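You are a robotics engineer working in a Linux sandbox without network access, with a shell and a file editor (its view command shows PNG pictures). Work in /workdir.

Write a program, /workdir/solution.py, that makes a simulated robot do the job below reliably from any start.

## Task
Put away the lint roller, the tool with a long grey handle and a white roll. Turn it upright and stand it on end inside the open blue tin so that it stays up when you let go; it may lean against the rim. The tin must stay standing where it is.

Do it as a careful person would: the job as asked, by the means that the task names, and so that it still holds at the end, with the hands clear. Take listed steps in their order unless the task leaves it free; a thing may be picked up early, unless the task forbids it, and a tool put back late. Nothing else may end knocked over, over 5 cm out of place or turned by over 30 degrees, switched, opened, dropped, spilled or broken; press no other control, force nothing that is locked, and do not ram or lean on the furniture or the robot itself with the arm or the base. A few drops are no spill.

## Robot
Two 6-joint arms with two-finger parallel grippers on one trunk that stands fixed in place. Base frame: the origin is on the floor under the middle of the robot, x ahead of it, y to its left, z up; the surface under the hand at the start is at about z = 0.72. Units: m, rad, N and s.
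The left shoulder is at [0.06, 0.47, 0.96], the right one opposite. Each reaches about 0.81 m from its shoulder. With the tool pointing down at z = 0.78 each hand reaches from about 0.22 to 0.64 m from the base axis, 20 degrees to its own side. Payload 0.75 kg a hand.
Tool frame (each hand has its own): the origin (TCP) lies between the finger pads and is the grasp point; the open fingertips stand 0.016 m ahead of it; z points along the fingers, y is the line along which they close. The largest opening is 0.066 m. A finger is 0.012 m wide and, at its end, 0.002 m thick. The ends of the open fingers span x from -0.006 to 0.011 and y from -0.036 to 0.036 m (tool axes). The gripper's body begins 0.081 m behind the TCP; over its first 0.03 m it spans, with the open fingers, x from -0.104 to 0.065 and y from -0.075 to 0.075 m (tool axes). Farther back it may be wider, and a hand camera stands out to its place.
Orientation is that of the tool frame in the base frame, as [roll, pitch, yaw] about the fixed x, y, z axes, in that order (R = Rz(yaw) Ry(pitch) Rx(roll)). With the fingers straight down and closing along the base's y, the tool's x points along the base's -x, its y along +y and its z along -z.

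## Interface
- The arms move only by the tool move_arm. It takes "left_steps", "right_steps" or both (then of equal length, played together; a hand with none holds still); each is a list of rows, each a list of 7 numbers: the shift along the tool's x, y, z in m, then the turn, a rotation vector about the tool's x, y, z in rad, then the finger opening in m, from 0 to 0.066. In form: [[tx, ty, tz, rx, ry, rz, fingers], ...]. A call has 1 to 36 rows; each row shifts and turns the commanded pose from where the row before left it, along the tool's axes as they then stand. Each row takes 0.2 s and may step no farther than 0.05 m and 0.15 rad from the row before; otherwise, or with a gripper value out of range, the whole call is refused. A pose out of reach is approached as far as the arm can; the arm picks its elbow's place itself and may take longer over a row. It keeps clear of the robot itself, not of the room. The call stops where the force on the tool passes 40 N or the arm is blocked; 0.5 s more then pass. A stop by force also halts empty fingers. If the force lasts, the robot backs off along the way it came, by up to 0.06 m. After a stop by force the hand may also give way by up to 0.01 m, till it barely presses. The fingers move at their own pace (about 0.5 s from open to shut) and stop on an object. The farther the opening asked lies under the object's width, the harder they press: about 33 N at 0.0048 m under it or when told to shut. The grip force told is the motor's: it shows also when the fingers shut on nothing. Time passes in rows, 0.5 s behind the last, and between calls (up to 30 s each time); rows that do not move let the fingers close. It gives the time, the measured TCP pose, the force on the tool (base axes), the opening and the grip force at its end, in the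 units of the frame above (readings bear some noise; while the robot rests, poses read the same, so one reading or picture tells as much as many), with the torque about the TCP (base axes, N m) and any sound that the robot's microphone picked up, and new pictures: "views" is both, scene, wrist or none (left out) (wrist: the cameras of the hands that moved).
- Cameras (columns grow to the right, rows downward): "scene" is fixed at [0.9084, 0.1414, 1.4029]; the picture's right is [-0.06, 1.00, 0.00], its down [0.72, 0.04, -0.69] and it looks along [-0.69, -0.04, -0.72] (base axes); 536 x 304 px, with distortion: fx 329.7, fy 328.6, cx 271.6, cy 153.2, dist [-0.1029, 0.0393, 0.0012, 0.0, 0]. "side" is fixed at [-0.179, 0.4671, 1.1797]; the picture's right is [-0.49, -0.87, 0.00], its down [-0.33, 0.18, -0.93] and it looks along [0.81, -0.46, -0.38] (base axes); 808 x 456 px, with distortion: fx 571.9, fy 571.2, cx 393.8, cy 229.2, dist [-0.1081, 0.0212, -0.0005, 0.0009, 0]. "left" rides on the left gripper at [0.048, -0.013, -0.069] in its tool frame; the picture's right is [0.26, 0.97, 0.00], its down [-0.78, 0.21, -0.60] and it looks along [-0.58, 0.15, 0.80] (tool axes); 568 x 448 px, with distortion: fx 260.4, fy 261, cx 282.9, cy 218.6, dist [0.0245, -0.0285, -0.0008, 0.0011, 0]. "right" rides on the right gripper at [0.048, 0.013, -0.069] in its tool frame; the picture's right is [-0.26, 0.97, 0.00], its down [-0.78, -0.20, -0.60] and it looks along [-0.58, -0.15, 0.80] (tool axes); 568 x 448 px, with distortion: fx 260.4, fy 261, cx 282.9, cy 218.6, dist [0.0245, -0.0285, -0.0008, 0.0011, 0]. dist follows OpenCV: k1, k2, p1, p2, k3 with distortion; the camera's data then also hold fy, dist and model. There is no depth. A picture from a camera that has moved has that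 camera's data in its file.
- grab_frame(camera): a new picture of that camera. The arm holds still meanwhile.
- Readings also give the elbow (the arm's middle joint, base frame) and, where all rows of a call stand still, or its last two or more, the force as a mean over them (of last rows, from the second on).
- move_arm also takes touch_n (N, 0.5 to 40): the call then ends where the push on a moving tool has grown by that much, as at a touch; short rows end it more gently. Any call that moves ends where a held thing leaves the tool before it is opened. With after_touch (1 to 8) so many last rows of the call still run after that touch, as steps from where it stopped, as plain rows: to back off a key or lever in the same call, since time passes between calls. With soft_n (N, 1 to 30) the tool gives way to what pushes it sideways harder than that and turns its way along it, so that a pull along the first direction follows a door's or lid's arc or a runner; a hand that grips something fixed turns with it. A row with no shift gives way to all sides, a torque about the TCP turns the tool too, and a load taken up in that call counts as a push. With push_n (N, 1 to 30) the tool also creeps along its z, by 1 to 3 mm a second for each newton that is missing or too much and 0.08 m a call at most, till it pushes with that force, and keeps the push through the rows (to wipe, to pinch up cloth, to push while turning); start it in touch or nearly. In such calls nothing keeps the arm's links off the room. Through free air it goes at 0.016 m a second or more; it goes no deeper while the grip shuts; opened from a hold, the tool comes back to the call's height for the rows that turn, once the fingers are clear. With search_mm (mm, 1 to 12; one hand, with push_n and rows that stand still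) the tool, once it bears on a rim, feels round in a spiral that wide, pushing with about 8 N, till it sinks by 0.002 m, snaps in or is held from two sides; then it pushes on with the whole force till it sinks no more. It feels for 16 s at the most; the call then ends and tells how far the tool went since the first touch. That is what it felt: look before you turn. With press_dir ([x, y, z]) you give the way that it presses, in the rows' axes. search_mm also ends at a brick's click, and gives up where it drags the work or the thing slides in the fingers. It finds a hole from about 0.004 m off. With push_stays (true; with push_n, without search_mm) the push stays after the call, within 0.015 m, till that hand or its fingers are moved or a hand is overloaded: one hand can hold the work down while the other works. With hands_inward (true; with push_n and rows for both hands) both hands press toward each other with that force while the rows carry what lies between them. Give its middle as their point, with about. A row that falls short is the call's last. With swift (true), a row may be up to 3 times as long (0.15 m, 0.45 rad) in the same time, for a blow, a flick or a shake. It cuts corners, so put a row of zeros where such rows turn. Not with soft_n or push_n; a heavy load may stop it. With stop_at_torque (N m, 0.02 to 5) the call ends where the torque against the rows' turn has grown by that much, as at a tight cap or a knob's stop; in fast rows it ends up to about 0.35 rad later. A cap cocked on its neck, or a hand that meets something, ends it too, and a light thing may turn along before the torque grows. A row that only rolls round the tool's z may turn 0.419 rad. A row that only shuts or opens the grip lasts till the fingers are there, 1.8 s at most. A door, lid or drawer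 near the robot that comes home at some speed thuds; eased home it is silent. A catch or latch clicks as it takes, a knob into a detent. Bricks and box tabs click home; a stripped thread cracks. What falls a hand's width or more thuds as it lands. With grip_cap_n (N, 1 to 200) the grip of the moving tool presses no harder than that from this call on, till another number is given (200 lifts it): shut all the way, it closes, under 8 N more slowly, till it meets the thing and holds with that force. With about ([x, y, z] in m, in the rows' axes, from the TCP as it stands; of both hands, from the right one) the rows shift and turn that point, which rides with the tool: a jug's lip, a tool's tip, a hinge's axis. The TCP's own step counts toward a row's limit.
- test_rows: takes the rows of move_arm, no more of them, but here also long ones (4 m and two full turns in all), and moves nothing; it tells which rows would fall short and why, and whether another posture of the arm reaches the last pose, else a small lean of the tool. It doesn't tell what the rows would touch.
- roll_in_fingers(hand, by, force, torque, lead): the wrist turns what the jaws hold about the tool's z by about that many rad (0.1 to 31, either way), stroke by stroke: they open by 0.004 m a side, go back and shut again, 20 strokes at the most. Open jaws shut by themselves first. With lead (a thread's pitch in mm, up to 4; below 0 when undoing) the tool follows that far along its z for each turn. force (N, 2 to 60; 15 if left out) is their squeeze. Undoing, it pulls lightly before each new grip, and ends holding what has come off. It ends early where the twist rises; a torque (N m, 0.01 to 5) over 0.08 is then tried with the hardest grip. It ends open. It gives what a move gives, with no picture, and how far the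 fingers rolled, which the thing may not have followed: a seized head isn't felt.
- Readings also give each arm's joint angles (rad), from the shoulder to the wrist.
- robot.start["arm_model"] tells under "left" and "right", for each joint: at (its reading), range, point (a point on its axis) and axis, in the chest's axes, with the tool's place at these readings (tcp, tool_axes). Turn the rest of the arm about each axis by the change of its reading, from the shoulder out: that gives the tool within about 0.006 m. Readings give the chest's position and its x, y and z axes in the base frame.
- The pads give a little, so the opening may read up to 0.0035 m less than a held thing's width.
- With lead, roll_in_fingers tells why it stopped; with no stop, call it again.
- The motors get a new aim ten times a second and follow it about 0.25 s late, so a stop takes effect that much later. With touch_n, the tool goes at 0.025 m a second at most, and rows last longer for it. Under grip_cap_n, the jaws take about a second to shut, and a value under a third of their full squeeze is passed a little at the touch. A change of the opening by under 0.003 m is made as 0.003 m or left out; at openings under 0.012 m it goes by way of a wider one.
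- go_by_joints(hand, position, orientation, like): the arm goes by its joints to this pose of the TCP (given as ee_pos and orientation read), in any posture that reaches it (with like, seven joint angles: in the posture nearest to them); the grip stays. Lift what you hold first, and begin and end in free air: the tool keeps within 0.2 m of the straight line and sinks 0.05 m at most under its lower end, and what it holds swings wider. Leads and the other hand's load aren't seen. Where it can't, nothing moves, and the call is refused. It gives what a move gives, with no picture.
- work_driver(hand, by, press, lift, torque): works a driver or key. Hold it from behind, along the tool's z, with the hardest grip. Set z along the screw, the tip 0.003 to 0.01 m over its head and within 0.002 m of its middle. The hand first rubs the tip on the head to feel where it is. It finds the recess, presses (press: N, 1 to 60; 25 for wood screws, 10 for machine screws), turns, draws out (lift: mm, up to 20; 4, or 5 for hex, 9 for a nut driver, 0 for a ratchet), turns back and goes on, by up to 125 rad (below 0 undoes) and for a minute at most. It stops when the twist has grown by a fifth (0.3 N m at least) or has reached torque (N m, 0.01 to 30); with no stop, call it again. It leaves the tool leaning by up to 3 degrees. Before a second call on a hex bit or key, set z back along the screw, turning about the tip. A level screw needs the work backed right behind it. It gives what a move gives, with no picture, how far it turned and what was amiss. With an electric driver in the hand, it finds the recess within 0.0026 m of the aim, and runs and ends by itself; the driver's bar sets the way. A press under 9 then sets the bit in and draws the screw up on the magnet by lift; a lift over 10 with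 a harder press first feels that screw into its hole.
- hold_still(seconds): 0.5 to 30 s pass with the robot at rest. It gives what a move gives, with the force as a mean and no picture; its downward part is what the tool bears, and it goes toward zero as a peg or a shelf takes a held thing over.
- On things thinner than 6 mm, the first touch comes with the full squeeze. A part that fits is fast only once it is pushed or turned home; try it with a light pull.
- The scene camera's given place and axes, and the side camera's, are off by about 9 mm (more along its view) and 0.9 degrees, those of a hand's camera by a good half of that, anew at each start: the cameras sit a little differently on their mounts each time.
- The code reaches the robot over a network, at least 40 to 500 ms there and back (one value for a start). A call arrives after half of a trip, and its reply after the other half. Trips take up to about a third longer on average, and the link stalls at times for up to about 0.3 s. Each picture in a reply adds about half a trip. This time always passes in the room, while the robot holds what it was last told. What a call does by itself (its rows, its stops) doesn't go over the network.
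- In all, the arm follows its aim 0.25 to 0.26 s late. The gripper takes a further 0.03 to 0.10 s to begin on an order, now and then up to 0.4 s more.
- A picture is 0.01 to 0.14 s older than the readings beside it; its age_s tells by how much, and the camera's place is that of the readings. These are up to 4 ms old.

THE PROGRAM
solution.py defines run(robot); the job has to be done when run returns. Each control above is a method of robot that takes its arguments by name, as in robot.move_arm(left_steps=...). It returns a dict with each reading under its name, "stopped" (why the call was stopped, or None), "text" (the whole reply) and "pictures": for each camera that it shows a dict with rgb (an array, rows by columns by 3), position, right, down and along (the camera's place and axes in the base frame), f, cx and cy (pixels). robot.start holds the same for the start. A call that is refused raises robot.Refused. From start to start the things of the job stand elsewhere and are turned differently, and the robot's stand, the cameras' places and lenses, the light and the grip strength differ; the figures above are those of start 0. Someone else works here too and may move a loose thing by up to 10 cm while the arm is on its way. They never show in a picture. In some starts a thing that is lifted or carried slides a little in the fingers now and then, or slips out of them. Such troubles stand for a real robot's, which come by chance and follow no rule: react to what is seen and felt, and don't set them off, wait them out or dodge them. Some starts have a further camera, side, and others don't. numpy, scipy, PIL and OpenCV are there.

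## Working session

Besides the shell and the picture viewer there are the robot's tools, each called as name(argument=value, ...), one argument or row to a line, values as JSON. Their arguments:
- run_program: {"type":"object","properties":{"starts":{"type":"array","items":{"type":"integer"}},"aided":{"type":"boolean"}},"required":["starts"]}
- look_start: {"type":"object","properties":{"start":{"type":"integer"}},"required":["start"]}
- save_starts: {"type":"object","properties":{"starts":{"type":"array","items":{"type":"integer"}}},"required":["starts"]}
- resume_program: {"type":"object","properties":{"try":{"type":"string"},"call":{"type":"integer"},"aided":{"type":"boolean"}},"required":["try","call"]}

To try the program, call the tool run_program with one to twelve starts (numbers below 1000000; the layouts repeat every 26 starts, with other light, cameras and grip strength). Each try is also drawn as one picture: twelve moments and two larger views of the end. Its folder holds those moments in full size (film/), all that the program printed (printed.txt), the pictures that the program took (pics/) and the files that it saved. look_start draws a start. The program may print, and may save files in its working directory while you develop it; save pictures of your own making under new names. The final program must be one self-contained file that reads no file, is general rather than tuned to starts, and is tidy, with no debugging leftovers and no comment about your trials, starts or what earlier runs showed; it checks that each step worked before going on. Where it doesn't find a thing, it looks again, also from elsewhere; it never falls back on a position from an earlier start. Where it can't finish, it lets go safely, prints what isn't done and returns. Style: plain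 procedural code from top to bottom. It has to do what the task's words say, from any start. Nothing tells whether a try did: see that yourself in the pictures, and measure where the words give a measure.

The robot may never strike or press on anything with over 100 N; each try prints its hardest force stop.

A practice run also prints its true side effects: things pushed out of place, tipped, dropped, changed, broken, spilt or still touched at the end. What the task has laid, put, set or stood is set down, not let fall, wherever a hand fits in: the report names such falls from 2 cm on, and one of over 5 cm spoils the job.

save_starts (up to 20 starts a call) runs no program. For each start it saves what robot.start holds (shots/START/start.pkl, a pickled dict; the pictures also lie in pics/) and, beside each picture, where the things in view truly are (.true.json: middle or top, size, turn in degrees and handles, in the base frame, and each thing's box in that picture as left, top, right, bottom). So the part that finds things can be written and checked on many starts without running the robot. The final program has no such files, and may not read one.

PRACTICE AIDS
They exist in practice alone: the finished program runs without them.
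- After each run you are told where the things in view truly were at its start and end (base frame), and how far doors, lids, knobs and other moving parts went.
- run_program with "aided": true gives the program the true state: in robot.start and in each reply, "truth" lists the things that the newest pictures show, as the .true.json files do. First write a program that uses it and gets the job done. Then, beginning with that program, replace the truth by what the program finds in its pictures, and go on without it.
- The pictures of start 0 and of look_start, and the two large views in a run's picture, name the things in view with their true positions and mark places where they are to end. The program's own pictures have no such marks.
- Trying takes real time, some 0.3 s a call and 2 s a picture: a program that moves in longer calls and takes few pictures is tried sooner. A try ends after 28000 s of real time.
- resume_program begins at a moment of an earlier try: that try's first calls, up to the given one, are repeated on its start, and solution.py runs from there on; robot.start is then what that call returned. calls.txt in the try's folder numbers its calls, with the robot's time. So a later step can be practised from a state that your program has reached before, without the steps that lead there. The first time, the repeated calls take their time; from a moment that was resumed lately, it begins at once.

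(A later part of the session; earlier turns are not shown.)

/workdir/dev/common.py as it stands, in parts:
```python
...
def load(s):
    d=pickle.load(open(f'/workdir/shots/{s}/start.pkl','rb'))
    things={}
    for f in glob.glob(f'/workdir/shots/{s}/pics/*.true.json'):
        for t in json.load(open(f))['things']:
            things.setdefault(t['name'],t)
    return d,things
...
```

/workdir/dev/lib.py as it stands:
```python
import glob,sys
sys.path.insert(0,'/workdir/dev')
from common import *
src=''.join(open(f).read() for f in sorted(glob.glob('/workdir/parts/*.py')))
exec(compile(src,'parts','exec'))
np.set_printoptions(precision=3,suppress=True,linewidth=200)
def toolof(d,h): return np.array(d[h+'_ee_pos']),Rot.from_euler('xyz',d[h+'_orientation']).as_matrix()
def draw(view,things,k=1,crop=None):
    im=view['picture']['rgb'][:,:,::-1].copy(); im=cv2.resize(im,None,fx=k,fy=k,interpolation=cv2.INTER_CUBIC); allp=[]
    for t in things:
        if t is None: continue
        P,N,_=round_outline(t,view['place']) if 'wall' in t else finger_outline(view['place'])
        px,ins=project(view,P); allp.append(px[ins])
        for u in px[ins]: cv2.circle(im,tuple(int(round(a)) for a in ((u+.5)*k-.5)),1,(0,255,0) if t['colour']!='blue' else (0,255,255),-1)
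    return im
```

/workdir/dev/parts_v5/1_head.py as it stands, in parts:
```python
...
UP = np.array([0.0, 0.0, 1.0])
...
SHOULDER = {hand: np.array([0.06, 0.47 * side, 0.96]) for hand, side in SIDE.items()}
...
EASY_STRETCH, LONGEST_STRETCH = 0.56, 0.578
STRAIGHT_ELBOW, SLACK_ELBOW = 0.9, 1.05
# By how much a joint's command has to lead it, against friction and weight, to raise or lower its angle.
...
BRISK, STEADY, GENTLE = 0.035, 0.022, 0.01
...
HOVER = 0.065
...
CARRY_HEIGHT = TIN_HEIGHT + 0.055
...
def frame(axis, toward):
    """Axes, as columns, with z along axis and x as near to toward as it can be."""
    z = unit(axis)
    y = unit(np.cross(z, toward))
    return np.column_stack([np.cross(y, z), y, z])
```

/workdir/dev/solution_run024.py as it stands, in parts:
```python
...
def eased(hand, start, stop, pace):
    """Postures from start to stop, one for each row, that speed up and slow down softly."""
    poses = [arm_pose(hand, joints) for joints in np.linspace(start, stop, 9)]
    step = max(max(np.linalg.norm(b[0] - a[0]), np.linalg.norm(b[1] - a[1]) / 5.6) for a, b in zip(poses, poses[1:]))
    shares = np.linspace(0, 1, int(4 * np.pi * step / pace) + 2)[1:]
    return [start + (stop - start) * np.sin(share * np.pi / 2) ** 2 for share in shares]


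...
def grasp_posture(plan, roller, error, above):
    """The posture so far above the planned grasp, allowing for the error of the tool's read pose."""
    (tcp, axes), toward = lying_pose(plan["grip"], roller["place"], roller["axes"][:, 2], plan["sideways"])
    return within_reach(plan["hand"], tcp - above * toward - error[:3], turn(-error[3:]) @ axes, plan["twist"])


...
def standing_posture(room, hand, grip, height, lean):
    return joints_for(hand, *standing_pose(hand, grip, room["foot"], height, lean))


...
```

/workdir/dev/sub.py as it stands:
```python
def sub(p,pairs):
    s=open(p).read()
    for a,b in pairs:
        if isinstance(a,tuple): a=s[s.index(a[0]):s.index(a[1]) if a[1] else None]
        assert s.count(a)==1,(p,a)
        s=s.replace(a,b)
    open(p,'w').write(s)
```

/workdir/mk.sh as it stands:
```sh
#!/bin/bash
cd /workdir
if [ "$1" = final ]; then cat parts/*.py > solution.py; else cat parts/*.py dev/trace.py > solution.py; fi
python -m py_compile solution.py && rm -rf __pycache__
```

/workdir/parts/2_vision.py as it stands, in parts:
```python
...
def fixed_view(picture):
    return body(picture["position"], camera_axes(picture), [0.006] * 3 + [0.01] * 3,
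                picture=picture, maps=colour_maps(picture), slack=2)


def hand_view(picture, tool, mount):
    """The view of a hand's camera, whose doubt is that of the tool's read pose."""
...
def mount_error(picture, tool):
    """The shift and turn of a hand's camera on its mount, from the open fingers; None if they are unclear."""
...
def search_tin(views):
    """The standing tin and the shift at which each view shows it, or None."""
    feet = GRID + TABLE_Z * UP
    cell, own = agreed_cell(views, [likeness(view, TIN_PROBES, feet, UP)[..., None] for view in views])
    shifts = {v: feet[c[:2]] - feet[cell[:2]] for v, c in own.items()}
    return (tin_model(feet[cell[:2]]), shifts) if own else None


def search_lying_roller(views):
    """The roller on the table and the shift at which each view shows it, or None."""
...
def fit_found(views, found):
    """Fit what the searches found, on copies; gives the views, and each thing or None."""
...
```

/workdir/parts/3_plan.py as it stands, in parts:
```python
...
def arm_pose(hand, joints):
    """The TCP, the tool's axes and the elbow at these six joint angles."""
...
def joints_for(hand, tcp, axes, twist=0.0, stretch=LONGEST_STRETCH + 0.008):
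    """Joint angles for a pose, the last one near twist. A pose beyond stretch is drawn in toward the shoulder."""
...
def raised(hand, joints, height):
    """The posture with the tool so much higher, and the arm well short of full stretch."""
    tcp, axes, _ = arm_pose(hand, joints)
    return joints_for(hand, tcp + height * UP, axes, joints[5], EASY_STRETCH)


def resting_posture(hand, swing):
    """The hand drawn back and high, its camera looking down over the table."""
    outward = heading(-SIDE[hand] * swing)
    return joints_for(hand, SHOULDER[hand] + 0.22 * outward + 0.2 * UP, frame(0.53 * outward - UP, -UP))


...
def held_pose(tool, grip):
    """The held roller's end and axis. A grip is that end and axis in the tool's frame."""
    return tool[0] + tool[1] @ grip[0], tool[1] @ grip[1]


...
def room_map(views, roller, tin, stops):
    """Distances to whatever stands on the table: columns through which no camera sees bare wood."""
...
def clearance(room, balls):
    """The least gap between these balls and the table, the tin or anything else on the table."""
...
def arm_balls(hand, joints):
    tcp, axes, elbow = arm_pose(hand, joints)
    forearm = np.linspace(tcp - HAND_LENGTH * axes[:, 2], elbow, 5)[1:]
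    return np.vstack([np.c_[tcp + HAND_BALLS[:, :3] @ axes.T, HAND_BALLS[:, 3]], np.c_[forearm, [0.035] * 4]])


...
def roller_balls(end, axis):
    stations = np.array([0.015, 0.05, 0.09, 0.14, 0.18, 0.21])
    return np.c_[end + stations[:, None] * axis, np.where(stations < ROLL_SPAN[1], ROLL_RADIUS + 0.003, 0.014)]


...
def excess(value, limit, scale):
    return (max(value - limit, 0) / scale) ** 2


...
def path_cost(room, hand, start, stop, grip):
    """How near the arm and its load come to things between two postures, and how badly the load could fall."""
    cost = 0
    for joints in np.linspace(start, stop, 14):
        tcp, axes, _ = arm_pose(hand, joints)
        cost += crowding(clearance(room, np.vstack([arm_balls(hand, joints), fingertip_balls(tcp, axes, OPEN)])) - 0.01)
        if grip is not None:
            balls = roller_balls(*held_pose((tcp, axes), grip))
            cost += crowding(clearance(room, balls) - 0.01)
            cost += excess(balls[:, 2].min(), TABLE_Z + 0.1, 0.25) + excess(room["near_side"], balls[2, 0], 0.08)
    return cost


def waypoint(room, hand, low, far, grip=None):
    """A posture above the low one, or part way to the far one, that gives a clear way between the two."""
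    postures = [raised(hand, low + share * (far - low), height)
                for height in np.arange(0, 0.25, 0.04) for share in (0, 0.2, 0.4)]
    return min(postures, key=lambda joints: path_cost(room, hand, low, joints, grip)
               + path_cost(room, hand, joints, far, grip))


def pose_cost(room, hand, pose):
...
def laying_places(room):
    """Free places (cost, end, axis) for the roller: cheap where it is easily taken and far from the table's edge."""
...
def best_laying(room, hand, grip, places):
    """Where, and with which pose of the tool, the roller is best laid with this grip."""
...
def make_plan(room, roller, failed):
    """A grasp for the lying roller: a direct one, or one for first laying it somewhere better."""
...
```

resume_program(
  try="025_start84",
  call=50,
  aided=true,
)

```text
start 84: the program ran to its end; ended at 80 s after 4 calls; force stops 0; side effects: lint roller is still touched; picture: runs/027_start84/film.png
truly, at the start (base frame, m): lint roller middle [0.49, 0.184, 0.746], turned 167.0 degrees; tin pegs top [0.545, 0.008, 0.724], turned 85.0 degrees; radio tuning knob middle [0.582, 0.348, 0.776], turned to 0.0 degrees (shut 0.0, open 270.0); radio volume knob middle [0.586, 0.394, 0.776], turned to 0.0 degrees (shut 0.0, open 270.0); radio middle [0.641, 0.442, 0.816], turned -94.0 degrees; pegs tin middle [0.545, 0.008, 0.775], turned 85.0 degrees
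truly, at the end (base frame, m): lint roller middle [0.589, 0.128, 1.009], turned -17.0 degrees; tin pegs top [0.545, 0.008, 0.724], turned 85.0 degrees; pegs tin middle [0.545, 0.008, 0.775], turned 85.0 degrees; radio tuning knob middle [0.582, 0.348, 0.776], turned to 0.0 degrees (shut 0.0, open 270.0); radio volume knob middle [0.586, 0.394, 0.776], turned to 0.0 degrees (shut 0.0, open 270.0); radio middle [0.641, 0.442, 0.816], turned -94.0 degrees
truly, parts that move: radio tuning knob turns from 0 (shut) to 270 (open) degrees: 0 at the start, 0 to 0 on the way, 0 at the end; radio volume knob turns from 0 (shut) to 270 (open) degrees: 0 at the start, 0 to 0 on the way, 0 at the end
clock: 79.0
left_ee_pos: [0.5663, 0.1429, 1.0391]
left_orientation: [3.1, 0.539, 2.662]
left_wrist_force: [11.8, -8.1, -1.5]
left_torque: [0.13, 0.33, -0.01]
left_finger_gap: 0.0147
left_grip_force: 28.9
left_joint angles: [0.609, 0.529, 0.0, 0.97, -0.12, 1.115, 0.164]
left_elbow: [0.2259, 0.3541, 1.189]
right_ee_pos: [0.2479, -0.3736, 1.1669]
right_orientation: [3.133, 0.527, -2.644]
right_wrist_force: [4.2, 3.4, 9.2]
right_torque: [-0.24, 0.35, -0.03]
right_finger_gap: 0.066
right_grip_force: 0.0
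right_joint angles: [0.436, -0.759, 0.0, 1.915, 0.04, 1.463, -0.058]
right_elbow: [-0.0879, -0.539, 1.219]
left joints allow a turn about the tool's z of: [3.142, -2.793]
chest position: [-0.0, 0.0001, 0.9598]
chest axes: [[1.0, 0.0, 0.0], [0.0, 1.0, 0.0], [0.0, 0.0, 1.0]]
[{'name': 'lint roller', 'centre': [0.589, 0.128, 1.009], 'size': [0.217, 0.051, 0.051], 'yaw': -17.0, 'tilt': 81, 'foot_top_z': [0.895, 1.123], 'handles': [[0.57, 0.133, 1.062]]}]
[{'name': 'lint roller', 'centre': [0.589, 0.128, 1.009], 'size': [0.217, 0.051, 0.051], 'yaw': -17.0, 'tilt': 81, 'foot_top_z': [0.895, 1.123], 'handles': [[0.57, 0.133, 1.062]]}]
[{'name': 'lint roller', 'centre': [0.589, 0.128, 1.009], 'size': [0.217, 0.051, 0.051], 'yaw': -17.0, 'tilt': 81, 'foot_top_z': [0.895, 1.123], 'handles': [[0.57, 0.133, 1.062]]}]
[{'name': 'lint roller', 'centre': [0.589, 0.128, 1.009], 'size': [0.217, 0.051, 0.051], 'yaw': -17.0, 'tilt': 81, 'foot_top_z': [0.895, 1.123], 'handles': [[0.57, 0.133, 1.062]]}]
```

resume_program(
  try="025_start84",
  call=51,
  aided=true,
)

```text
start 84: the program ran to its end; ended at 83 s after 4 calls; force stops 0; side effects: none; picture: runs/028_start84/film.png
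truly, at the start (base frame, m): lint roller middle [0.49, 0.184, 0.746], turned 167.0 degrees; tin pegs top [0.545, 0.008, 0.724], turned 85.0 degrees; radio tuning knob middle [0.582, 0.348, 0.776], turned to 0.0 degrees (shut 0.0, open 270.0); radio volume knob middle [0.586, 0.394, 0.776], turned to 0.0 degrees (shut 0.0, open 270.0); radio middle [0.641, 0.442, 0.816], turned -94.0 degrees; pegs tin middle [0.545, 0.008, 0.775], turned 85.0 degrees
truly, at the end (base frame, m): lint roller middle [0.581, 0.231, 0.828], turned 55.0 degrees; tin pegs top [0.545, 0.008, 0.724], turned 85.0 degrees; pegs tin middle [0.545, 0.008, 0.775], turned 85.0 degrees; radio tuning knob middle [0.582, 0.348, 0.776], turned to 0.0 degrees (shut 0.0, open 270.0); radio volume knob middle [0.586, 0.394, 0.776], turned to 0.0 degrees (shut 0.0, open 270.0); radio middle [0.641, 0.442, 0.816], turned -94.0 degrees
truly, parts that move: radio tuning knob turns from 0 (shut) to 270 (open) degrees: 0 at the start, 0 to 0 on the way, 0 at the end; radio volume knob turns from 0 (shut) to 270 (open) degrees: 0 at the start, 0 to 0 on the way, 0 at the end
clock: 82.4
left_ee_pos: [0.5855, 0.0716, 0.8771]
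left_orientation: [-3.141, 1.019, 2.578]
left_wrist_force: [2.0, -1.1, 1.3]
left_torque: [-0.03, -0.16, 0.21]
left_finger_gap: 0.0
left_grip_force: 22.6
left_joint angles: [0.677, 0.71, 0.0, 1.449, -1.897, 0.101, 1.958]
left_elbow: [0.2479, 0.3191, 1.149]
left hand out of reach, approached as far as the arm can: row 16 (row 16: the arm can't take that pose from this posture; short by 0.006 m and 0.052 rad)
right_ee_pos: [0.2479, -0.3735, 1.1669]
right_orientation: [3.129, 0.527, -2.647]
right_wrist_force: [-0.9, 1.4, -2.1]
right_torque: [0.03, -0.22, -0.06]
right_finger_gap: 0.066
right_grip_force: 0.0
right_joint angles: [0.433, -0.759, 0.0, 1.915, 0.044, 1.463, -0.059]
right_elbow: [-0.0879, -0.539, 1.219]
left joints allow a turn about the tool's z of: [5.061, -1.222]
chest position: [-0.0, 0.0001, 0.9598]
chest axes: [[1.0, 0.0, 0.0], [0.0, 1.0, 0.0], [0.0, 0.0, 1.0]]
[{'name': 'lint roller', 'centre': [0.581, 0.231, 0.828], 'size': [0.217, 0.051, 0.051], 'yaw': 55.0, 'tilt': 90, 'foot_top_z': [0.72, 0.937], 'handles': [[0.581, 0.231, 0.885]]}]
[{'name': 'lint roller', 'centre': [0.581, 0.231, 0.828], 'size': [0.217, 0.051, 0.051], 'yaw': 55.0, 'tilt': 90, 'foot_top_z': [0.72, 0.937], 'handles': [[0.581, 0.231, 0.885]]}]
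[{'name': 'lint roller', 'centre': [0.581, 0.231, 0.828], 'size': [0.217, 0.051, 0.051], 'yaw': 55.0, 'tilt': 90, 'foot_top_z': [0.72, 0.937], 'handles': [[0.581, 0.231, 0.885]]}]
[{'name': 'lint roller', 'centre': [0.581, 0.231, 0.828], 'size': [0.217, 0.051, 0.051], 'yaw': 55.0, 'tilt': 90, 'foot_top_z': [0.72, 0.937], 'handles': [[0.581, 0.231, 0.885]]}]
```

```bash
cd /workdir && ./mk.sh final; md5sum solution.py; ls runs | tail -4; ls runs/027*/pics runs/028*/pics
```

```text
79ec905e4f9307d95d92a5e9b7228d47  solution.py
025_start86
026_start84
027_start84
028_start84
runs/027_start84/pics:
063_left.json
063_left.png
064_right.json
064_right.png
065_scene.json
065_scene.png
066_side.json
066_side.png

runs/028_start84/pics:
065_left.json
065_left.png
066_right.json
066_right.png
067_scene.json
067_scene.png
068_side.json
068_side.png
```

```bash
cd /workdir && cat > dev/t_slide.py <<'EOF'
import glob,re,numpy as np
def nums(s): return np.array([float(x) for x in re.findall(r'-?\d+\.?\d*(?:e-?\d+)?',s)])
for f in sorted(glob.glob('runs/*/trace.txt')):
    out=[];s=None
    for l in open(f):
        w=l.split()
        if not w: continue
        if w[0]=='plan' and 'shape' in l:
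            m=re.search(r'shape \[(.*?)\] side (\S+)',l)
            s='%s %s'%(nums(m.group(1))[:2].round(3).tolist(),m.group(2)) if m else '?'; hand=w[4][0]; held=False; last=None
        elif s and len(w)>4 and w[2]=='fingers' and w[4]=='0':
            s+=' F%s g%.1f'%(w[6],1000*float(w[5])); held=True; last=float(w[5]); hand=w[3][0]
        elif s and held and len(w)>3 and w[2]=='travel' and w[3]==hand and 'gap' in w:
            g=float(w[w.index('gap')+1]); s+=' .' if abs(g-last)<.0006 else ' g%.1f'%(1000*g); last=g
        elif s and held and len(w)>3 and w[2]=='held':
            if 'grip None' in l: s+=' <?>'
            else:
                G=nums(l[l.index('grip'):]); s+=' <%d>'%np.degrees(np.arctan2(-G[5],abs(G[3])))
        elif s and held and len(w)>3 and w[2]=='fingers':
            print(f.split('/')[1],s[:150]); s=None
EOF
python dev/t_slide.py
```

```text
008_start1 ? F33.4 g22.1 . <8> . . .
008_start10 ? F26.1 g24.3 . <-2> . <-1> . g21.7 <47> . <47> . . g20.8
008_start10 ? F26.2 g19.5 . <13> . . <14> . <14> . <14> . <15> . <15>
008_start25 ? F33.2 g21.7 . <-1> . . <1> . <1> . . .
008_start25 ? F32.7 g16.1 . <24> . . <24> . <23> . . .
008_start25 ? F32.7 g15.6
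009_start1 [0.14, 8.001] 0 F33.0 g22.0 . <9> . . <5> . <5> . <5> . <5> . <5>
009_start12 [0.14, -20.001] -10 F32.3 g24.0 g0.0
009_start12 [0.14, -20.001] -10 F32.2 g24.3 . <-14> . . <1> . <2> . . .
009_start12 [0.155, 26.002] 0 F32.6 g24.5 . <27> . g23.2 <29> . <29> . <29> . <29> . <30>
009_start17 [0.14, -20.001] 10 F26.9 g24.5 . <3> . <3> . . <8> . <8> . . .
009_start17 [0.14, 26.002] 0 F27.2 g21.8 . <28> . . <30> . <30> . <30> . <30> . <30> . <30>
009_start2 [0.14, 8.001] 0 F33.6 g21.6 . <7> . . <9> . <8> . <8> . <8> . <9>
009_start25 [0.14, 26.002] 0 F33.0 g17.6 . <22> . . <25> . <25> . <25> . <26> . <25>
009_start8 [0.14, 0.0] -10 F32.6 g22.7 . <0> . . <0> . <0> . <0> . <0> . <0> . <0> . <0> . <0> . <0> . <0>
010_start11 [0.14, 16.001] 0 F33.3 g21.5 . <17> . . <14> . <14> . <14> . <14> . <14>
010_start13 [0.14, 26.002] 30 F28.7 g17.9 . <26> . . <27> . <27> . <27> . <27> . <27>
010_start14 [0.14, 26.002] 0 F33.1 g23.7 . <19> g0.0
010_start14 [0.14, 26.002] 10 F33.0 g22.6 . <34> . . <32> . <33> . <33> . <33> . <33>
010_start15 [0.14, 26.002] -10 F33.6 g22.0 . <25> . . <24> . <24> . <23> . <24> . <24>
010_start16 [0.155, 16.001] 0 F26.8 g24.5 . <21> . . <17> . <17> . <17> . <17> . <17> . <17>
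010_start18 [0.14, 26.002] 0 F27.6 g22.6 g23.3 <34> . . <39> . <38> . <38> . <?> . <?>
010_start19 [0.14, 26.002] 0 F33.4 g21.5 g22.6 <49> . <49> . . <51> . <52> . <52> . <52> . <52>
010_start20 [0.14, 8.001] 0 F32.1 g21.9 . <5> . . <8> . <8> . <8> . <8> . <8>
010_start21 [0.14, 16.001] 0 F29.1 g21.6 . <16> . g20.4 <24> g19.7 <25> . <24> . <25> . <25>
010_start22 [0.14, 8.001] -20 F33.4 g23.2 . <4> . . <8> . <8> . <7> . <7> . <7>
010_start7 [0.14, 0.0] 10 F25.2 g21.6 . <21> . . <22> . <23> . <22> . <22> . <22>
010_start9 [0.14, 16.001] 0 F33.0 g22.3 . <15> . . <14> . <14> . <13> . <13> . <13>
011_start14 [0.14, 26.002] 0 F32.9 g22.9 . <25> . . <28> . <28> . <28> . <28> . <28>
011_start23 [0.14, 26.002] 0 F22.8 g21.6 . <25> . . <27> . <27> . <27> . <27> . <27>
011_start24 [0.14, 26.002] 0 F23.9 g17.9 . <26> . . <25> . <24> . <24> . <23> . <23>
011_start26 [0.07, 0.0] 0 F33.0 g48.1 g47.4 <-1> . . <2> . <2> . . .
011_start26 [0.14, 26.002] 0 F33.1 g18.6 . <28> . . <27> . <27> . <27> . <27> . <27>
011_start28 [0.155, 26.002] -10 F33.1 g26.0 . <47> . . <47> g24.7 <47> g23.1 <48> . <48> . <49>
011_start29 [0.14, 26.002] 10 F32.1 g22.4 . <24> . . <26> . <26> . <26> . <26> . <26>
011_start30 [0.14, 16.001] 10 F32.5 g22.3 . <16> . . <16> . <15> . <16> . <16> . <16>
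011_start31 [0.14, 26.002] 0 F26.2 g20.8 . <22> . . . <23> . <23> . . .
011_start31 [0.14, 26.002] -10 F26.0 g22.0 g0.0
011_start31 [0.14, 8.001] 0 F26.0 g21.7 . <14> . g20.3 <31> . <28> . <24> . <23> . <24> . <24>
011_start32 [0.14, 8.001] -10 F33.1 g22.7 . <7> g23.9 . <37> . <38> . <38> . <38> . <39> . <38>
011_start34 [0.14, 0.0] 0 F24.9 g17.7 . <0> . . <0> . <0> . . .
011_start34 [0.14, 26.002] 0 F24.8 g16.4 . <23> . . <23> . <23> . <23> . <24> . <24>
011_start36 [0.14, 26.002] 30 F32.8 g22.0 g0.0
011_start36 [0.14, -20.001] 10 F32.7 g22.3 g18.6 <-4> g0.0
011_start36 [0.155, 16.001] 30 F32.8 g22.9 g20.1 <14> g19.2 . <35> . <35> . <36> . <36> . <35> . <35>
011_start38 [0.14, -20.001] -10 F33.2 g24.0 . <-22> . . <-15> . <-15> . . .
011_start38 [0.155, 26.002] 0 F32.9 g23.8 . <24> . . <22> . <21> . <23> . <24> . <24>
013_start1010 [0.14, 0.0] -30 F33.2 g24.8 . . <0> . . . <0> . <0> . <0> . <0> . <0>
013_start1015 [0.14, 8.001] 0 F32.6 g21.8 . <9> . . <5> . <5> . <5> . <5> . <5>
013_start1023 [0.14, 8.001] 0 F33.1 g20.7 . <6> . . <6> . <6> . <6> . <6> . <6>
013_start1024 [0.14, 26.002] 30 F33.0 g22.0 . . <22> . . . <25> . <23> . <23> . <23> . <24>
013_start1026 [0.14, -20.001] -10 F23.4 g24.1 . <3> . <9> . . <28> . <29> . . .
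013_start1026 [0.155, 26.002] 0 F24.8 g24.4 . <27> . . <27> . <27> . <27> . <27> . <27>
013_start1027 [0.14, 26.002] 0 F32.6 g18.8 . <25> . . <26> . <26> . <26> . <26> . <26>
013_start1031 [0.14, -20.001] 10 F21.6 g25.1 . <7> . <28> . <29> . . <56> . <56> . . .
013_start1031 [0.14, 26.002] 0 F21.4 g21.7 g23.0 <56> g0.0
013_start1033 [0.14, 26.002] 0 F33.5 g21.5 . <22> . . <25> . <25> . <25> . <25> . <25>
013_start1035 [0.14, 16.001] 0 F33.2 g17.5 . <13> . . <15> . <15> . <15> . <15> . <15>
013_start1039 [0.14, 8.001] 20 F32.7 g22.6 . <6> . . <8> . <9> . <9> . <9> . <8>
013_start31 [0.14, 26.002] 0 F26.0 g21.8 . <25> . . <28> . <28> . <27> . <28> . <28>
013_start36 [0.14, 8.001] 10 F33.1 g17.0 . <7> . . <6> . <6> . <6> . <5> . <6>
015_start1015 [0.132, 8.001] 10 F9.7 g23.4 g22.6 <51> g20.5 <64> . . <60> . <70> . g18.7 . g17.4
015_start1015 [0.132, 16.001] 0 F9.6 g21.3 g20.3 <50> . <59> . . <63> . <62> . g18.5 g17.4 .
015_start1015 [0.132, 16.001] 0 F10.1 g19.0 g17.9 <34> . . <29> . <29> . <29> . <29> . <29>
015_start1023 [0.132, 16.001] 0 F10.0 g21.1 . <15> . . <22> . <22> . <22> . <22> . <22>
015_start1026 [0.132, -20.001] -10 F12.2 g22.9 . <6> . <47> . <47> . . <53> . <54> . . . .
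015_start1026 [0.155, 26.002] 0 F11.3 g24.4 . . <32> . . . <32> . <32> . <32> . <32> . <32>
015_start1031 [0.132, 0.0] 10 F10.3 g21.2 . <9> . . . <10> . <10> . <7> . <7> . <7>
015_start1035 [0.132, 16.001] 0 F10.1 g20.6 g21.9 <42> . <42> . . <62> . <61> . g20.5 . .
015_start1035 [0.132, 16.001] 0 F9.6 g21.9 . <29> . . <30> . <30> . . . .
015_start1035 [0.132, 16.001] 10 F10.1 g22.7 . <46> . <47> . . <47> . <47> . . . .
015_start1035 [0.141, 8.001] -10 F10.4 g22.4 . <16> . . <19> . <19> . <19> . <19> . <19>
015_start28 [0.132, 26.002] -10 F10.0 g22.6 . <62> . <66> . . <67> . <67> . <67> . <67> . <63>
019_start2002 [0.132, 16.001] -10 F32.1 g22.2 . <13> . . <23> . <23> . <23> . <23> . <23>
019_start2003 [0.132, 8.001] 0 F26.3 g20.2 . <?> . . <10> . <9> . <9> . <9> . <9>
019_start2004 [0.132, 26.002] -10 F25.8 g22.6 . <27> . . <27> . <27> . <26> . <27> . <27>
019_start2005 [0.132, 26.002] 10 F21.8 g22.9 . <26> . . <28> . <28> . <28> . <28> . <29>
019_start2006 [0.132, 16.001] 10 F24.2 g21.6 . <16> . . <16> . <16> . <16> . <16> . <16>
019_start2007 [0.132, 26.002] 0 F31.2 g22.3 . <23> . . <25> . <25> . <25> . <25> . <25>
019_start2011 [0.132, 16.001] 0 F32.9 g20.2 . <13> . . <14> . <14> . <15> . <15> . <15>
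019_start2012 [0.07, -20.001] 0 F29.4 g50.5 . <-22> . . <-21> . <-21> . . . . . . .
019_start2012 [0.141, 26.002] 0 F29.3 g15.2 . . <27> . . . <23> . <23> . <22> . <22> g14.2 <23>
019_start2014 [0.132, -20.001] -10 F24.8 g22.7 . <-6> . <30> . <31> . . <?> . <?> . . . . .
019_start2014 [0.132, 26.002] 0 F24.6 g24.6 . . <?> . . . <26> . <26> . <26> . <26> . <26>
019_start2019 [0.132, 0.0] 10 F32.8 g20.7 . <2> . . . <3> . <3> . <3> . <3> . <4>
019_start2023 [0.141, 16.001] 0 F32.8 g20.9 g21.7 <22> . . <26> . <28> . <28> . <28> . <27>
019_start2026 [0.132, 8.001] 10 F32.9 g21.1 . <8> . . <9> . <8> . <8> . <7> . <7>
026_start84 [0.132, 8.001] 0 F28.4 g20.5 . <11> g23.8 g23.0 <69> . . <76> . <75> . . . . .
026_start84 [0.132, 16.001] 0 F28.7 g21.5 . <16> . . <15> . <16> g20.8 <16> . <15> . <15>
```

```bash
cd /workdir && cp -r parts dev/parts_v6 && cat dev/t_plan.py; cat dev/common.py | head -40; ls shots | wc -l
```

```text
from lib import *
import time,pickle
ims=[]
for s in range(int(sys.argv[1]),int(sys.argv[2])):
    d,t=load(s)
    views=[fixed_view(d['pictures'][c]) for c in ('scene','side') if (c!='side' or len(sys.argv)<4)]
    for h in ('left','right'):
        m=mount_error(d['pictures'][h],toolof(d,h))
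        views.append(hand_view(d['pictures'][h],toolof(d,h),np.zeros(6) if m is None else m))
    views,tin,rol=fit_found(views,[search_tin(views),search_lying_roller(views)])
    t0=time.time(); room=room_map(views,rol,tin,0); t1=time.time(); p=make_plan(room,rol,[]); t2=time.time()
    if p['cost']<np.inf:
        h=p['hand']; q=grasp_posture(p,rol,np.zeros(6),0); pose=arm_pose(h,q)[:2]
        lay=None if p['direct'] else best_laying(room,h,p['grip'],laying_places(room))
        low=raised(h,q,0.06); far=raised(h,standing_posture(room,h,p['grip'],CARRY_HEIGHT,0),0) if p['direct'] else joints_for(h,lay['pose'][0]+HOVER*UP,lay['pose'][1])
        t3=time.time(); w=waypoint(room,h,low,far,p['grip']); t4=time.time()
        path=np.vstack([np.linspace(low,w,20),np.linspace(w,far,20)]); B=[roller_balls(*held_pose(arm_pose(h,j),p['grip'])) for j in path]
        print(s,h[0],'cost %.1f'%p['cost'],'st %.3f sl %.0f fl %d side %.0f'%(p['shape'][0],np.degrees(p['shape'][1]),p['shape'][2],np.degrees(p['sideways'])),'q',q[3:],'str %.3f clr %.3f'%(np.linalg.norm(wrist_from_shoulder(h,*pose)),clearance(room,arm_balls(h,q))),'stand',np.round(standing_cost(room,h,p['grip']),2),'path rol %.3f arm %.3f top %.2f over %.2f'%(min(clearance(room,b) for b in B),min(clearance(room,arm_balls(h,j)) for j in path),max(b[:,2].min() for b in B)-.72,room['near_side']-min(b[2,0] for b in B)),lay and (round(lay['cost'],1),lay['end']),'%.1f %.1fs'%(t2-t1,t4-t3))
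    else: print(s,'NO PLAN')
import pickle,json,glob,numpy as np,cv2
def load(s):
    d=pickle.load(open(f'/workdir/shots/{s}/start.pkl','rb'))
    things={}
    for f in glob.glob(f'/workdir/shots/{s}/pics/*.true.json'):
        for t in json.load(open(f))['things']:
            things.setdefault(t['name'],t)
    return d,things
def box(s,cam,name):
    for t in json.load(open(f'/workdir/shots/{s}/pics/000_{cam}.true.json'))['things']:
        if t['name']==name: return t.get('box')
def tile(ims,cols):
    h=max(i.shape[0] for i in ims); w=max(i.shape[1] for i in ims)
    rows=(len(ims)+cols-1)//cols
    M=np.zeros((rows*h,cols*w,3),np.uint8)
    for k,i in enumerate(ims):
        M[k//cols*h:k//cols*h+i.shape[0],k%cols*w:k%cols*w+i.shape[1]]=i
    return M
from scipy.spatial.transform import Rotation as Rot
def proj(p,P):
    c=(np.asarray(P,float)-p['position'])@np.array([p['right'],p['down'],p['along']]).T
    x,y=c[...,0]/c[...,2],c[...,1]/c[...,2]; k1,k2,p1,p2,k3=p['dist']; r=x*x+y*y; g=1+k1*r+k2*r*r
    return np.stack([p['f']*(x*g+2*p1*x*y+p2*(r+2*x*x))+p['cx'],p['fy']*(y*g+p1*(r+2*y*y)+2*p2*x*y)+p['cy']],-1)
53
```

```bash
cd /workdir && python - <<'EOF'
import sys; sys.path.insert(0,'dev'); sys.dont_write_bytecode=True
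from sub import sub
sub('parts/1_head.py',[('STRAIGHT_ELBOW, SLACK_ELBOW = 0.9, 1.05','STRAIGHT_ELBOW, SLACK_ELBOW, FOLDED_ELBOW = 0.9, 1.05, 2.35')])
sub('parts/3_plan.py',[('''def resting_posture(hand, swing):''','''def turned_early(hand, joints, far):
    """The posture with the TCP in the same place, but the hand already turned as in the far one."""
    tcp, (far_tcp, far_axes, _) = arm_pose(hand, joints)[0], arm_pose(hand, far)
    swing = frame(UP, tcp - SHOULDER[hand]) @ frame(UP, far_tcp - SHOULDER[hand]).T
    return joints_for(hand, tcp, swing @ far_axes, far[5], EASY_STRETCH)


def resting_posture(hand, swing):'''),
('''    """How near the arm and its load come to things between two postures, and how badly the load could fall."""
''','''    """How near the arm and its load come to things between two postures.

    A load is best carried low, over the table, and upright, so that its weight does not twist it in the fingers.
    """
'''),
('''excess(room["near_side"], balls[2, 0], 0.08)
''','''excess(room["near_side"], balls[2, 0], 0.08)
            cost += 0.4 * (1 - (axes @ grip[1])[2])
'''),
('''                for height in np.arange(0, 0.25, 0.04) for share in (0, 0.2, 0.4)]
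''','''                for height in np.arange(0, 0.25, 0.04) for share in (0, 0.2, 0.4)]
    if grip is not None:
        early = [turned_early(hand, joints, far) for joints in postures]
        postures += [joints for joints in early if joints[2] < FOLDED_ELBOW]
''')])
EOF
cat > dev/t_way.py <<'EOF'
from lib import *
import time,pickle,os
if not os.path.exists('rooms.pkl'):
    R=[]
    for s in range(26):
        d,t=load(s)
        views=[fixed_view(d['pictures'][c]) for c in ('scene','side')]
        for h in ('left','right'):
            m=mount_error(d['pictures'][h],toolof(d,h))
            views.append(hand_view(d['pictures'][h],toolof(d,h),np.zeros(6) if m is None else m))
        views,tin,rol=fit_found(views,[search_tin(views),search_lying_roller(views)])
        R.append((room_map(views,rol,tin,0),rol))
    pickle.dump(R,open('rooms.pkl','wb'))
R=pickle.load(open('rooms.pkl','rb'))
for s,(room,rol) in enumerate(R):
    p=make_plan(room,rol,[])
    h=p['hand']; q=grasp_posture(p,rol,np.zeros(6),0)
    lay=None if p['direct'] else best_laying(room,h,p['grip'],laying_places(room))
    low=raised(h,q,0.06); far=raised(h,standing_posture(room,h,p['grip'],CARRY_HEIGHT,0),0) if p['direct'] else joints_for(h,lay['pose'][0]+HOVER*UP,lay['pose'][1])
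    t3=time.time(); w=waypoint(room,h,low,far,p['grip']); t4=time.time()
    path=eased(h,low,w,STEADY)+eased(h,w,far,STEADY); H=[held_pose(arm_pose(h,j),p['grip']) for j in path]; B=[roller_balls(*x) for x in H]
    lev=[b[2,2]-.72 for b,x in zip(B,H) if x[1][2]<.75]
    print(s,h[0],'D' if p['direct'] else 'L','low',arm_pose(h,low)[0],'w',arm_pose(h,w)[0],np.round(w[2:],1),'up %.2f'%held_pose(arm_pose(h,w),p['grip'])[1][2],'rol %.3f arm %.3f over %.2f xmax %.2f'%(min(clearance(room,b) for b in B),min(clearance(room,arm_balls(h,j)) for j in path),room['near_side']-min(b[2,0] for b in B),max(b[2,0] for b in B)),'level %.1fs of %.1f h %.2f'%(.2*len(lev),.2*len(path),np.mean(lev)),'%.1fs'%(t4-t3))
EOF
cd dev && python t_way.py
```

```text
0 l D low [0.482 0.189 0.804] w [0.459 0.2   1.004] [ 2.3  0.  -0.4 -0. ] up 1.00 rol 0.041 arm 0.068 over -0.01 xmax 0.57 level 3.0s of 9.2 h 0.10 0.2s
1 l D low [0.413 0.214 0.801] w [0.51  0.101 1.019] [ 1.9  0.  -0.5 -0. ] up 1.00 rol 0.041 arm 0.105 over 0.01 xmax 0.57 level 8.2s of 14.6 h 0.13 0.2s
2 l D low [0.464 0.353 0.804] w [0.522 0.191 0.983] [ 1.7 -0.   0.5 -1.1] up 0.38 rol 0.028 arm 0.025 over -0.00 xmax 0.49 level 6.8s of 10.2 h 0.20 0.2s
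3 l D low [0.54  0.056 0.804] w [0.512 0.084 1.004] [ 1.7  0.  -0.   0. ] up 1.00 rol 0.038 arm 0.049 over -0.00 xmax 0.58 level 5.4s of 11.8 h 0.12 0.2s
4 l D low [0.528 0.228 0.804] w [0.506 0.242 1.004] [ 2.2  0.  -0.4  0. ] up 1.00 rol 0.040 arm 0.094 over -0.00 xmax 0.53 level 3.4s of 10.8 h 0.10 0.2s
5 l D low [0.436 0.227 0.801] w [0.451 0.183 1.023] [ 2.2 -0.  -0.4  0. ] up 1.00 rol 0.041 arm 0.051 over 0.03 xmax 0.49 level 5.0s of 10.4 h 0.12 0.2s
6 l D low [0.496 0.172 0.801] w [0.455 0.199 1.001] [ 2.3 -0.  -0.7  0. ] up 1.00 rol 0.040 arm 0.069 over -0.01 xmax 0.53 level 3.0s of 9.6 h 0.09 0.2s
7 l D low [0.55  0.166 0.803] w [0.507 0.196 1.003] [ 2.2 -0.  -0.9 -0. ] up 1.00 rol 0.040 arm 0.101 over -0.00 xmax 0.55 level 3.0s of 10.0 h 0.09 0.2s
8 l D low [0.606 0.239 0.804] w [0.582 0.097 1.023] [ 1.7 -0.  -0.6  0. ] up 1.00 rol 0.041 arm 0.013 over -0.00 xmax 0.60 level 5.0s of 11.6 h 0.11 0.2s
9 l D low [0.496 0.262 0.801] w [0.501 0.211 1.01 ] [ 2.2  0.  -0.4 -0. ] up 1.00 rol 0.041 arm 0.104 over -0.01 xmax 0.55 level 3.0s of 10.4 h 0.09 0.2s
10 l L low [0.503 0.06  0.801] w [0.503 0.06  0.801] [ 1.1 -0.2  0.9 -2.5] up 0.00 rol 0.071 arm 0.101 over -0.02 xmax 0.51 level 4.4s of 4.4 h 0.09 0.2s
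11 l D low [0.482 0.177 0.8  ] w [0.482 0.177 1.   ] [ 2.2  0.  -0.4 -0. ] up 1.00 rol 0.041 arm 0.104 over 0.02 xmax 0.54 level 7.6s of 15.8 h 0.13 0.2s
12 l L low [0.595 0.247 0.801] w [0.595 0.247 0.841] [1.1 0.3 1.1 1.9] up -0.00 rol 0.050 arm 0.089 over 0.03 xmax 0.57 level 13.4s of 13.4 h 0.11 0.2s
13 l D low [0.481 0.143 0.801] w [0.509 0.053 1.022] [ 1.6  0.   0.1 -0. ] up 1.00 rol 0.041 arm 0.083 over 0.03 xmax 0.54 level 5.4s of 10.8 h 0.12 0.2s
14 l D low [0.461 0.258 0.801] w [0.497 0.142 1.011] [ 1.9  0.  -0.1  0. ] up 1.00 rol 0.041 arm 0.069 over 0.01 xmax 0.53 level 4.6s of 10.2 h 0.11 0.2s
15 l D low [0.456 0.126 0.804] w [0.456 0.126 1.004] [ 2.  -0.  -0.1  0. ] up 1.00 rol 0.041 arm 0.100 over -0.00 xmax 0.50 level 6.4s of 14.0 h 0.12 0.2s
16 l D low [0.53  0.139 0.804] w [0.53  0.139 1.044] [ 1.8  0.   0.1 -0. ] up 1.00 rol 0.041 arm 0.057 over -0.00 xmax 0.57 level 7.8s of 15.0 h 0.15 0.2s
17 l D low [0.599 0.377 0.803] w [0.609 0.177 1.005] [ 1.8 -0.  -0.7  0. ] up 1.00 rol 0.039 arm 0.011 over -0.00 xmax 0.63 level 3.4s of 10.6 h 0.09 0.2s
18 l D low [0.371 0.186 0.801] w [0.376 0.128 1.016] [ 2.2  0.  -0.1 -0. ] up 1.00 rol 0.041 arm 0.097 over 0.02 xmax 0.40 level 4.2s of 10.4 h 0.11 0.2s
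19 l D low [0.415 0.103 0.801] w [0.462 0.036 1.026] [1.7 0.  0.  0. ] up 1.00 rol 0.032 arm 0.080 over 0.01 xmax 0.53 level 6.0s of 11.4 h 0.12 0.2s
20 l D low [0.456 0.239 0.804] w [0.501 0.12  1.022] [ 1.9 -0.  -0.3  0. ] up 1.00 rol 0.041 arm 0.099 over 0.01 xmax 0.53 level 7.4s of 13.4 h 0.13 0.2s
21 l D low [0.541 0.211 0.801] w [0.557 0.136 0.99 ] [ 1.8  0.  -0.3  0. ] up 1.00 rol 0.040 arm 0.066 over 0.02 xmax 0.60 level 7.6s of 15.8 h 0.13 0.2s
22 l D low [0.549 0.11  0.806] w [0.489 0.146 1.046] [ 1.  -0.3  1.4 -1. ] up -0.00 rol 0.006 arm 0.060 over 0.00 xmax 0.51 level 7.6s of 10.8 h 0.25 0.2s
23 l D low [0.427 0.085 0.801] w [0.427 0.085 1.001] [ 2.   0.  -0.1 -0. ] up 1.00 rol 0.040 arm 0.060 over -0.00 xmax 0.56 level 5.4s of 11.8 h 0.12 0.2s
24 l D low [0.505 0.159 0.801] w [0.505 0.159 1.001] [ 2.1 -0.  -0.4  0. ] up 1.00 rol 0.039 arm 0.084 over -0.00 xmax 0.54 level 7.6s of 15.2 h 0.13 0.2s
25 l L low [0.467 0.259 0.801] w [0.467 0.259 0.961] [1.4 0.  1.4 1.6] up 0.01 rol 0.036 arm 0.052 over -0.00 xmax 0.53 level 13.0s of 13.0 h 0.17 0.2s
```

```bash
cd /workdir/dev && sed 's#/workdir/parts/#/workdir/dev/parts_v6/#' lib.py > lib6.py && sed 's/from lib import/from lib6 import/' t_way.py > t_way6.py && python t_way6.py | sed 's/low.*up/up/'
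```

```text
0 l D up 0.58 rol 0.040 arm 0.068 over -0.01 xmax 0.57 level 5.2s of 7.8 h 0.22 0.1s
1 l D up -0.00 rol 0.029 arm 0.107 over 0.01 xmax 0.57 level 9.4s of 13.2 h 0.18 0.1s
2 l D up 0.38 rol 0.028 arm 0.025 over -0.00 xmax 0.49 level 6.8s of 10.2 h 0.20 0.1s
3 l D up 0.02 rol 0.028 arm 0.052 over -0.00 xmax 0.58 level 6.4s of 10.0 h 0.18 0.1s
4 l D up 0.56 rol 0.036 arm 0.094 over -0.00 xmax 0.52 level 5.0s of 7.6 h 0.20 0.1s
5 l D up 0.37 rol 0.039 arm 0.050 over 0.01 xmax 0.49 level 6.0s of 8.8 h 0.22 0.1s
6 l D up 0.57 rol 0.040 arm 0.069 over -0.01 xmax 0.54 level 5.2s of 7.6 h 0.22 0.1s
7 l D up 0.58 rol 0.036 arm 0.102 over -0.00 xmax 0.54 level 4.8s of 7.4 h 0.20 0.1s
8 l D up 0.37 rol 0.039 arm 0.013 over -0.00 xmax 0.59 level 6.4s of 9.4 h 0.22 0.1s
9 l D up 0.58 rol 0.034 arm 0.105 over -0.01 xmax 0.54 level 5.0s of 7.6 h 0.19 0.1s
10 l L up 0.00 rol 0.071 arm 0.101 over -0.02 xmax 0.51 level 4.4s of 4.4 h 0.09 0.1s
11 l D up 0.00 rol 0.026 arm 0.097 over -0.00 xmax 0.55 level 8.2s of 12.0 h 0.16 0.1s
12 l L up -0.20 rol 0.051 arm 0.089 over 0.03 xmax 0.57 level 13.0s of 13.0 h 0.11 0.1s
13 l D up 0.35 rol 0.035 arm 0.081 over 0.01 xmax 0.54 level 6.2s of 9.2 h 0.20 0.1s
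14 l D up 0.45 rol 0.038 arm 0.069 over 0.01 xmax 0.53 level 5.8s of 8.6 h 0.21 0.1s
15 l D up -0.01 rol 0.028 arm 0.104 over -0.00 xmax 0.50 level 8.2s of 12.0 h 0.20 0.1s
16 l D up -0.01 rol 0.035 arm 0.059 over -0.00 xmax 0.57 level 10.2s of 14.6 h 0.21 0.1s
17 l D up 0.55 rol 0.039 arm 0.012 over -0.00 xmax 0.58 level 6.4s of 9.6 h 0.22 0.1s
18 l D up 0.49 rol 0.036 arm 0.097 over -0.00 xmax 0.41 level 5.6s of 8.4 h 0.20 0.1s
19 l D up 0.31 rol 0.032 arm 0.078 over 0.01 xmax 0.53 level 7.0s of 10.2 h 0.21 0.1s
20 l D up 0.00 rol 0.027 arm 0.100 over 0.01 xmax 0.54 level 8.6s of 12.4 h 0.18 0.1s
21 l D up 0.01 rol 0.032 arm 0.070 over 0.02 xmax 0.60 level 8.0s of 11.8 h 0.16 0.1s
22 l D up -0.00 rol 0.006 arm 0.060 over 0.00 xmax 0.51 level 7.6s of 10.8 h 0.25 0.1s
23 l D up 0.36 rol 0.036 arm 0.052 over -0.00 xmax 0.56 level 6.4s of 9.4 h 0.20 0.1s
24 l D up 0.02 rol 0.031 arm 0.094 over -0.00 xmax 0.54 level 10.2s of 14.4 h 0.21 0.1s
25 l L up 0.01 rol 0.036 arm 0.052 over -0.00 xmax 0.53 level 13.0s of 13.0 h 0.17 0.1s
```

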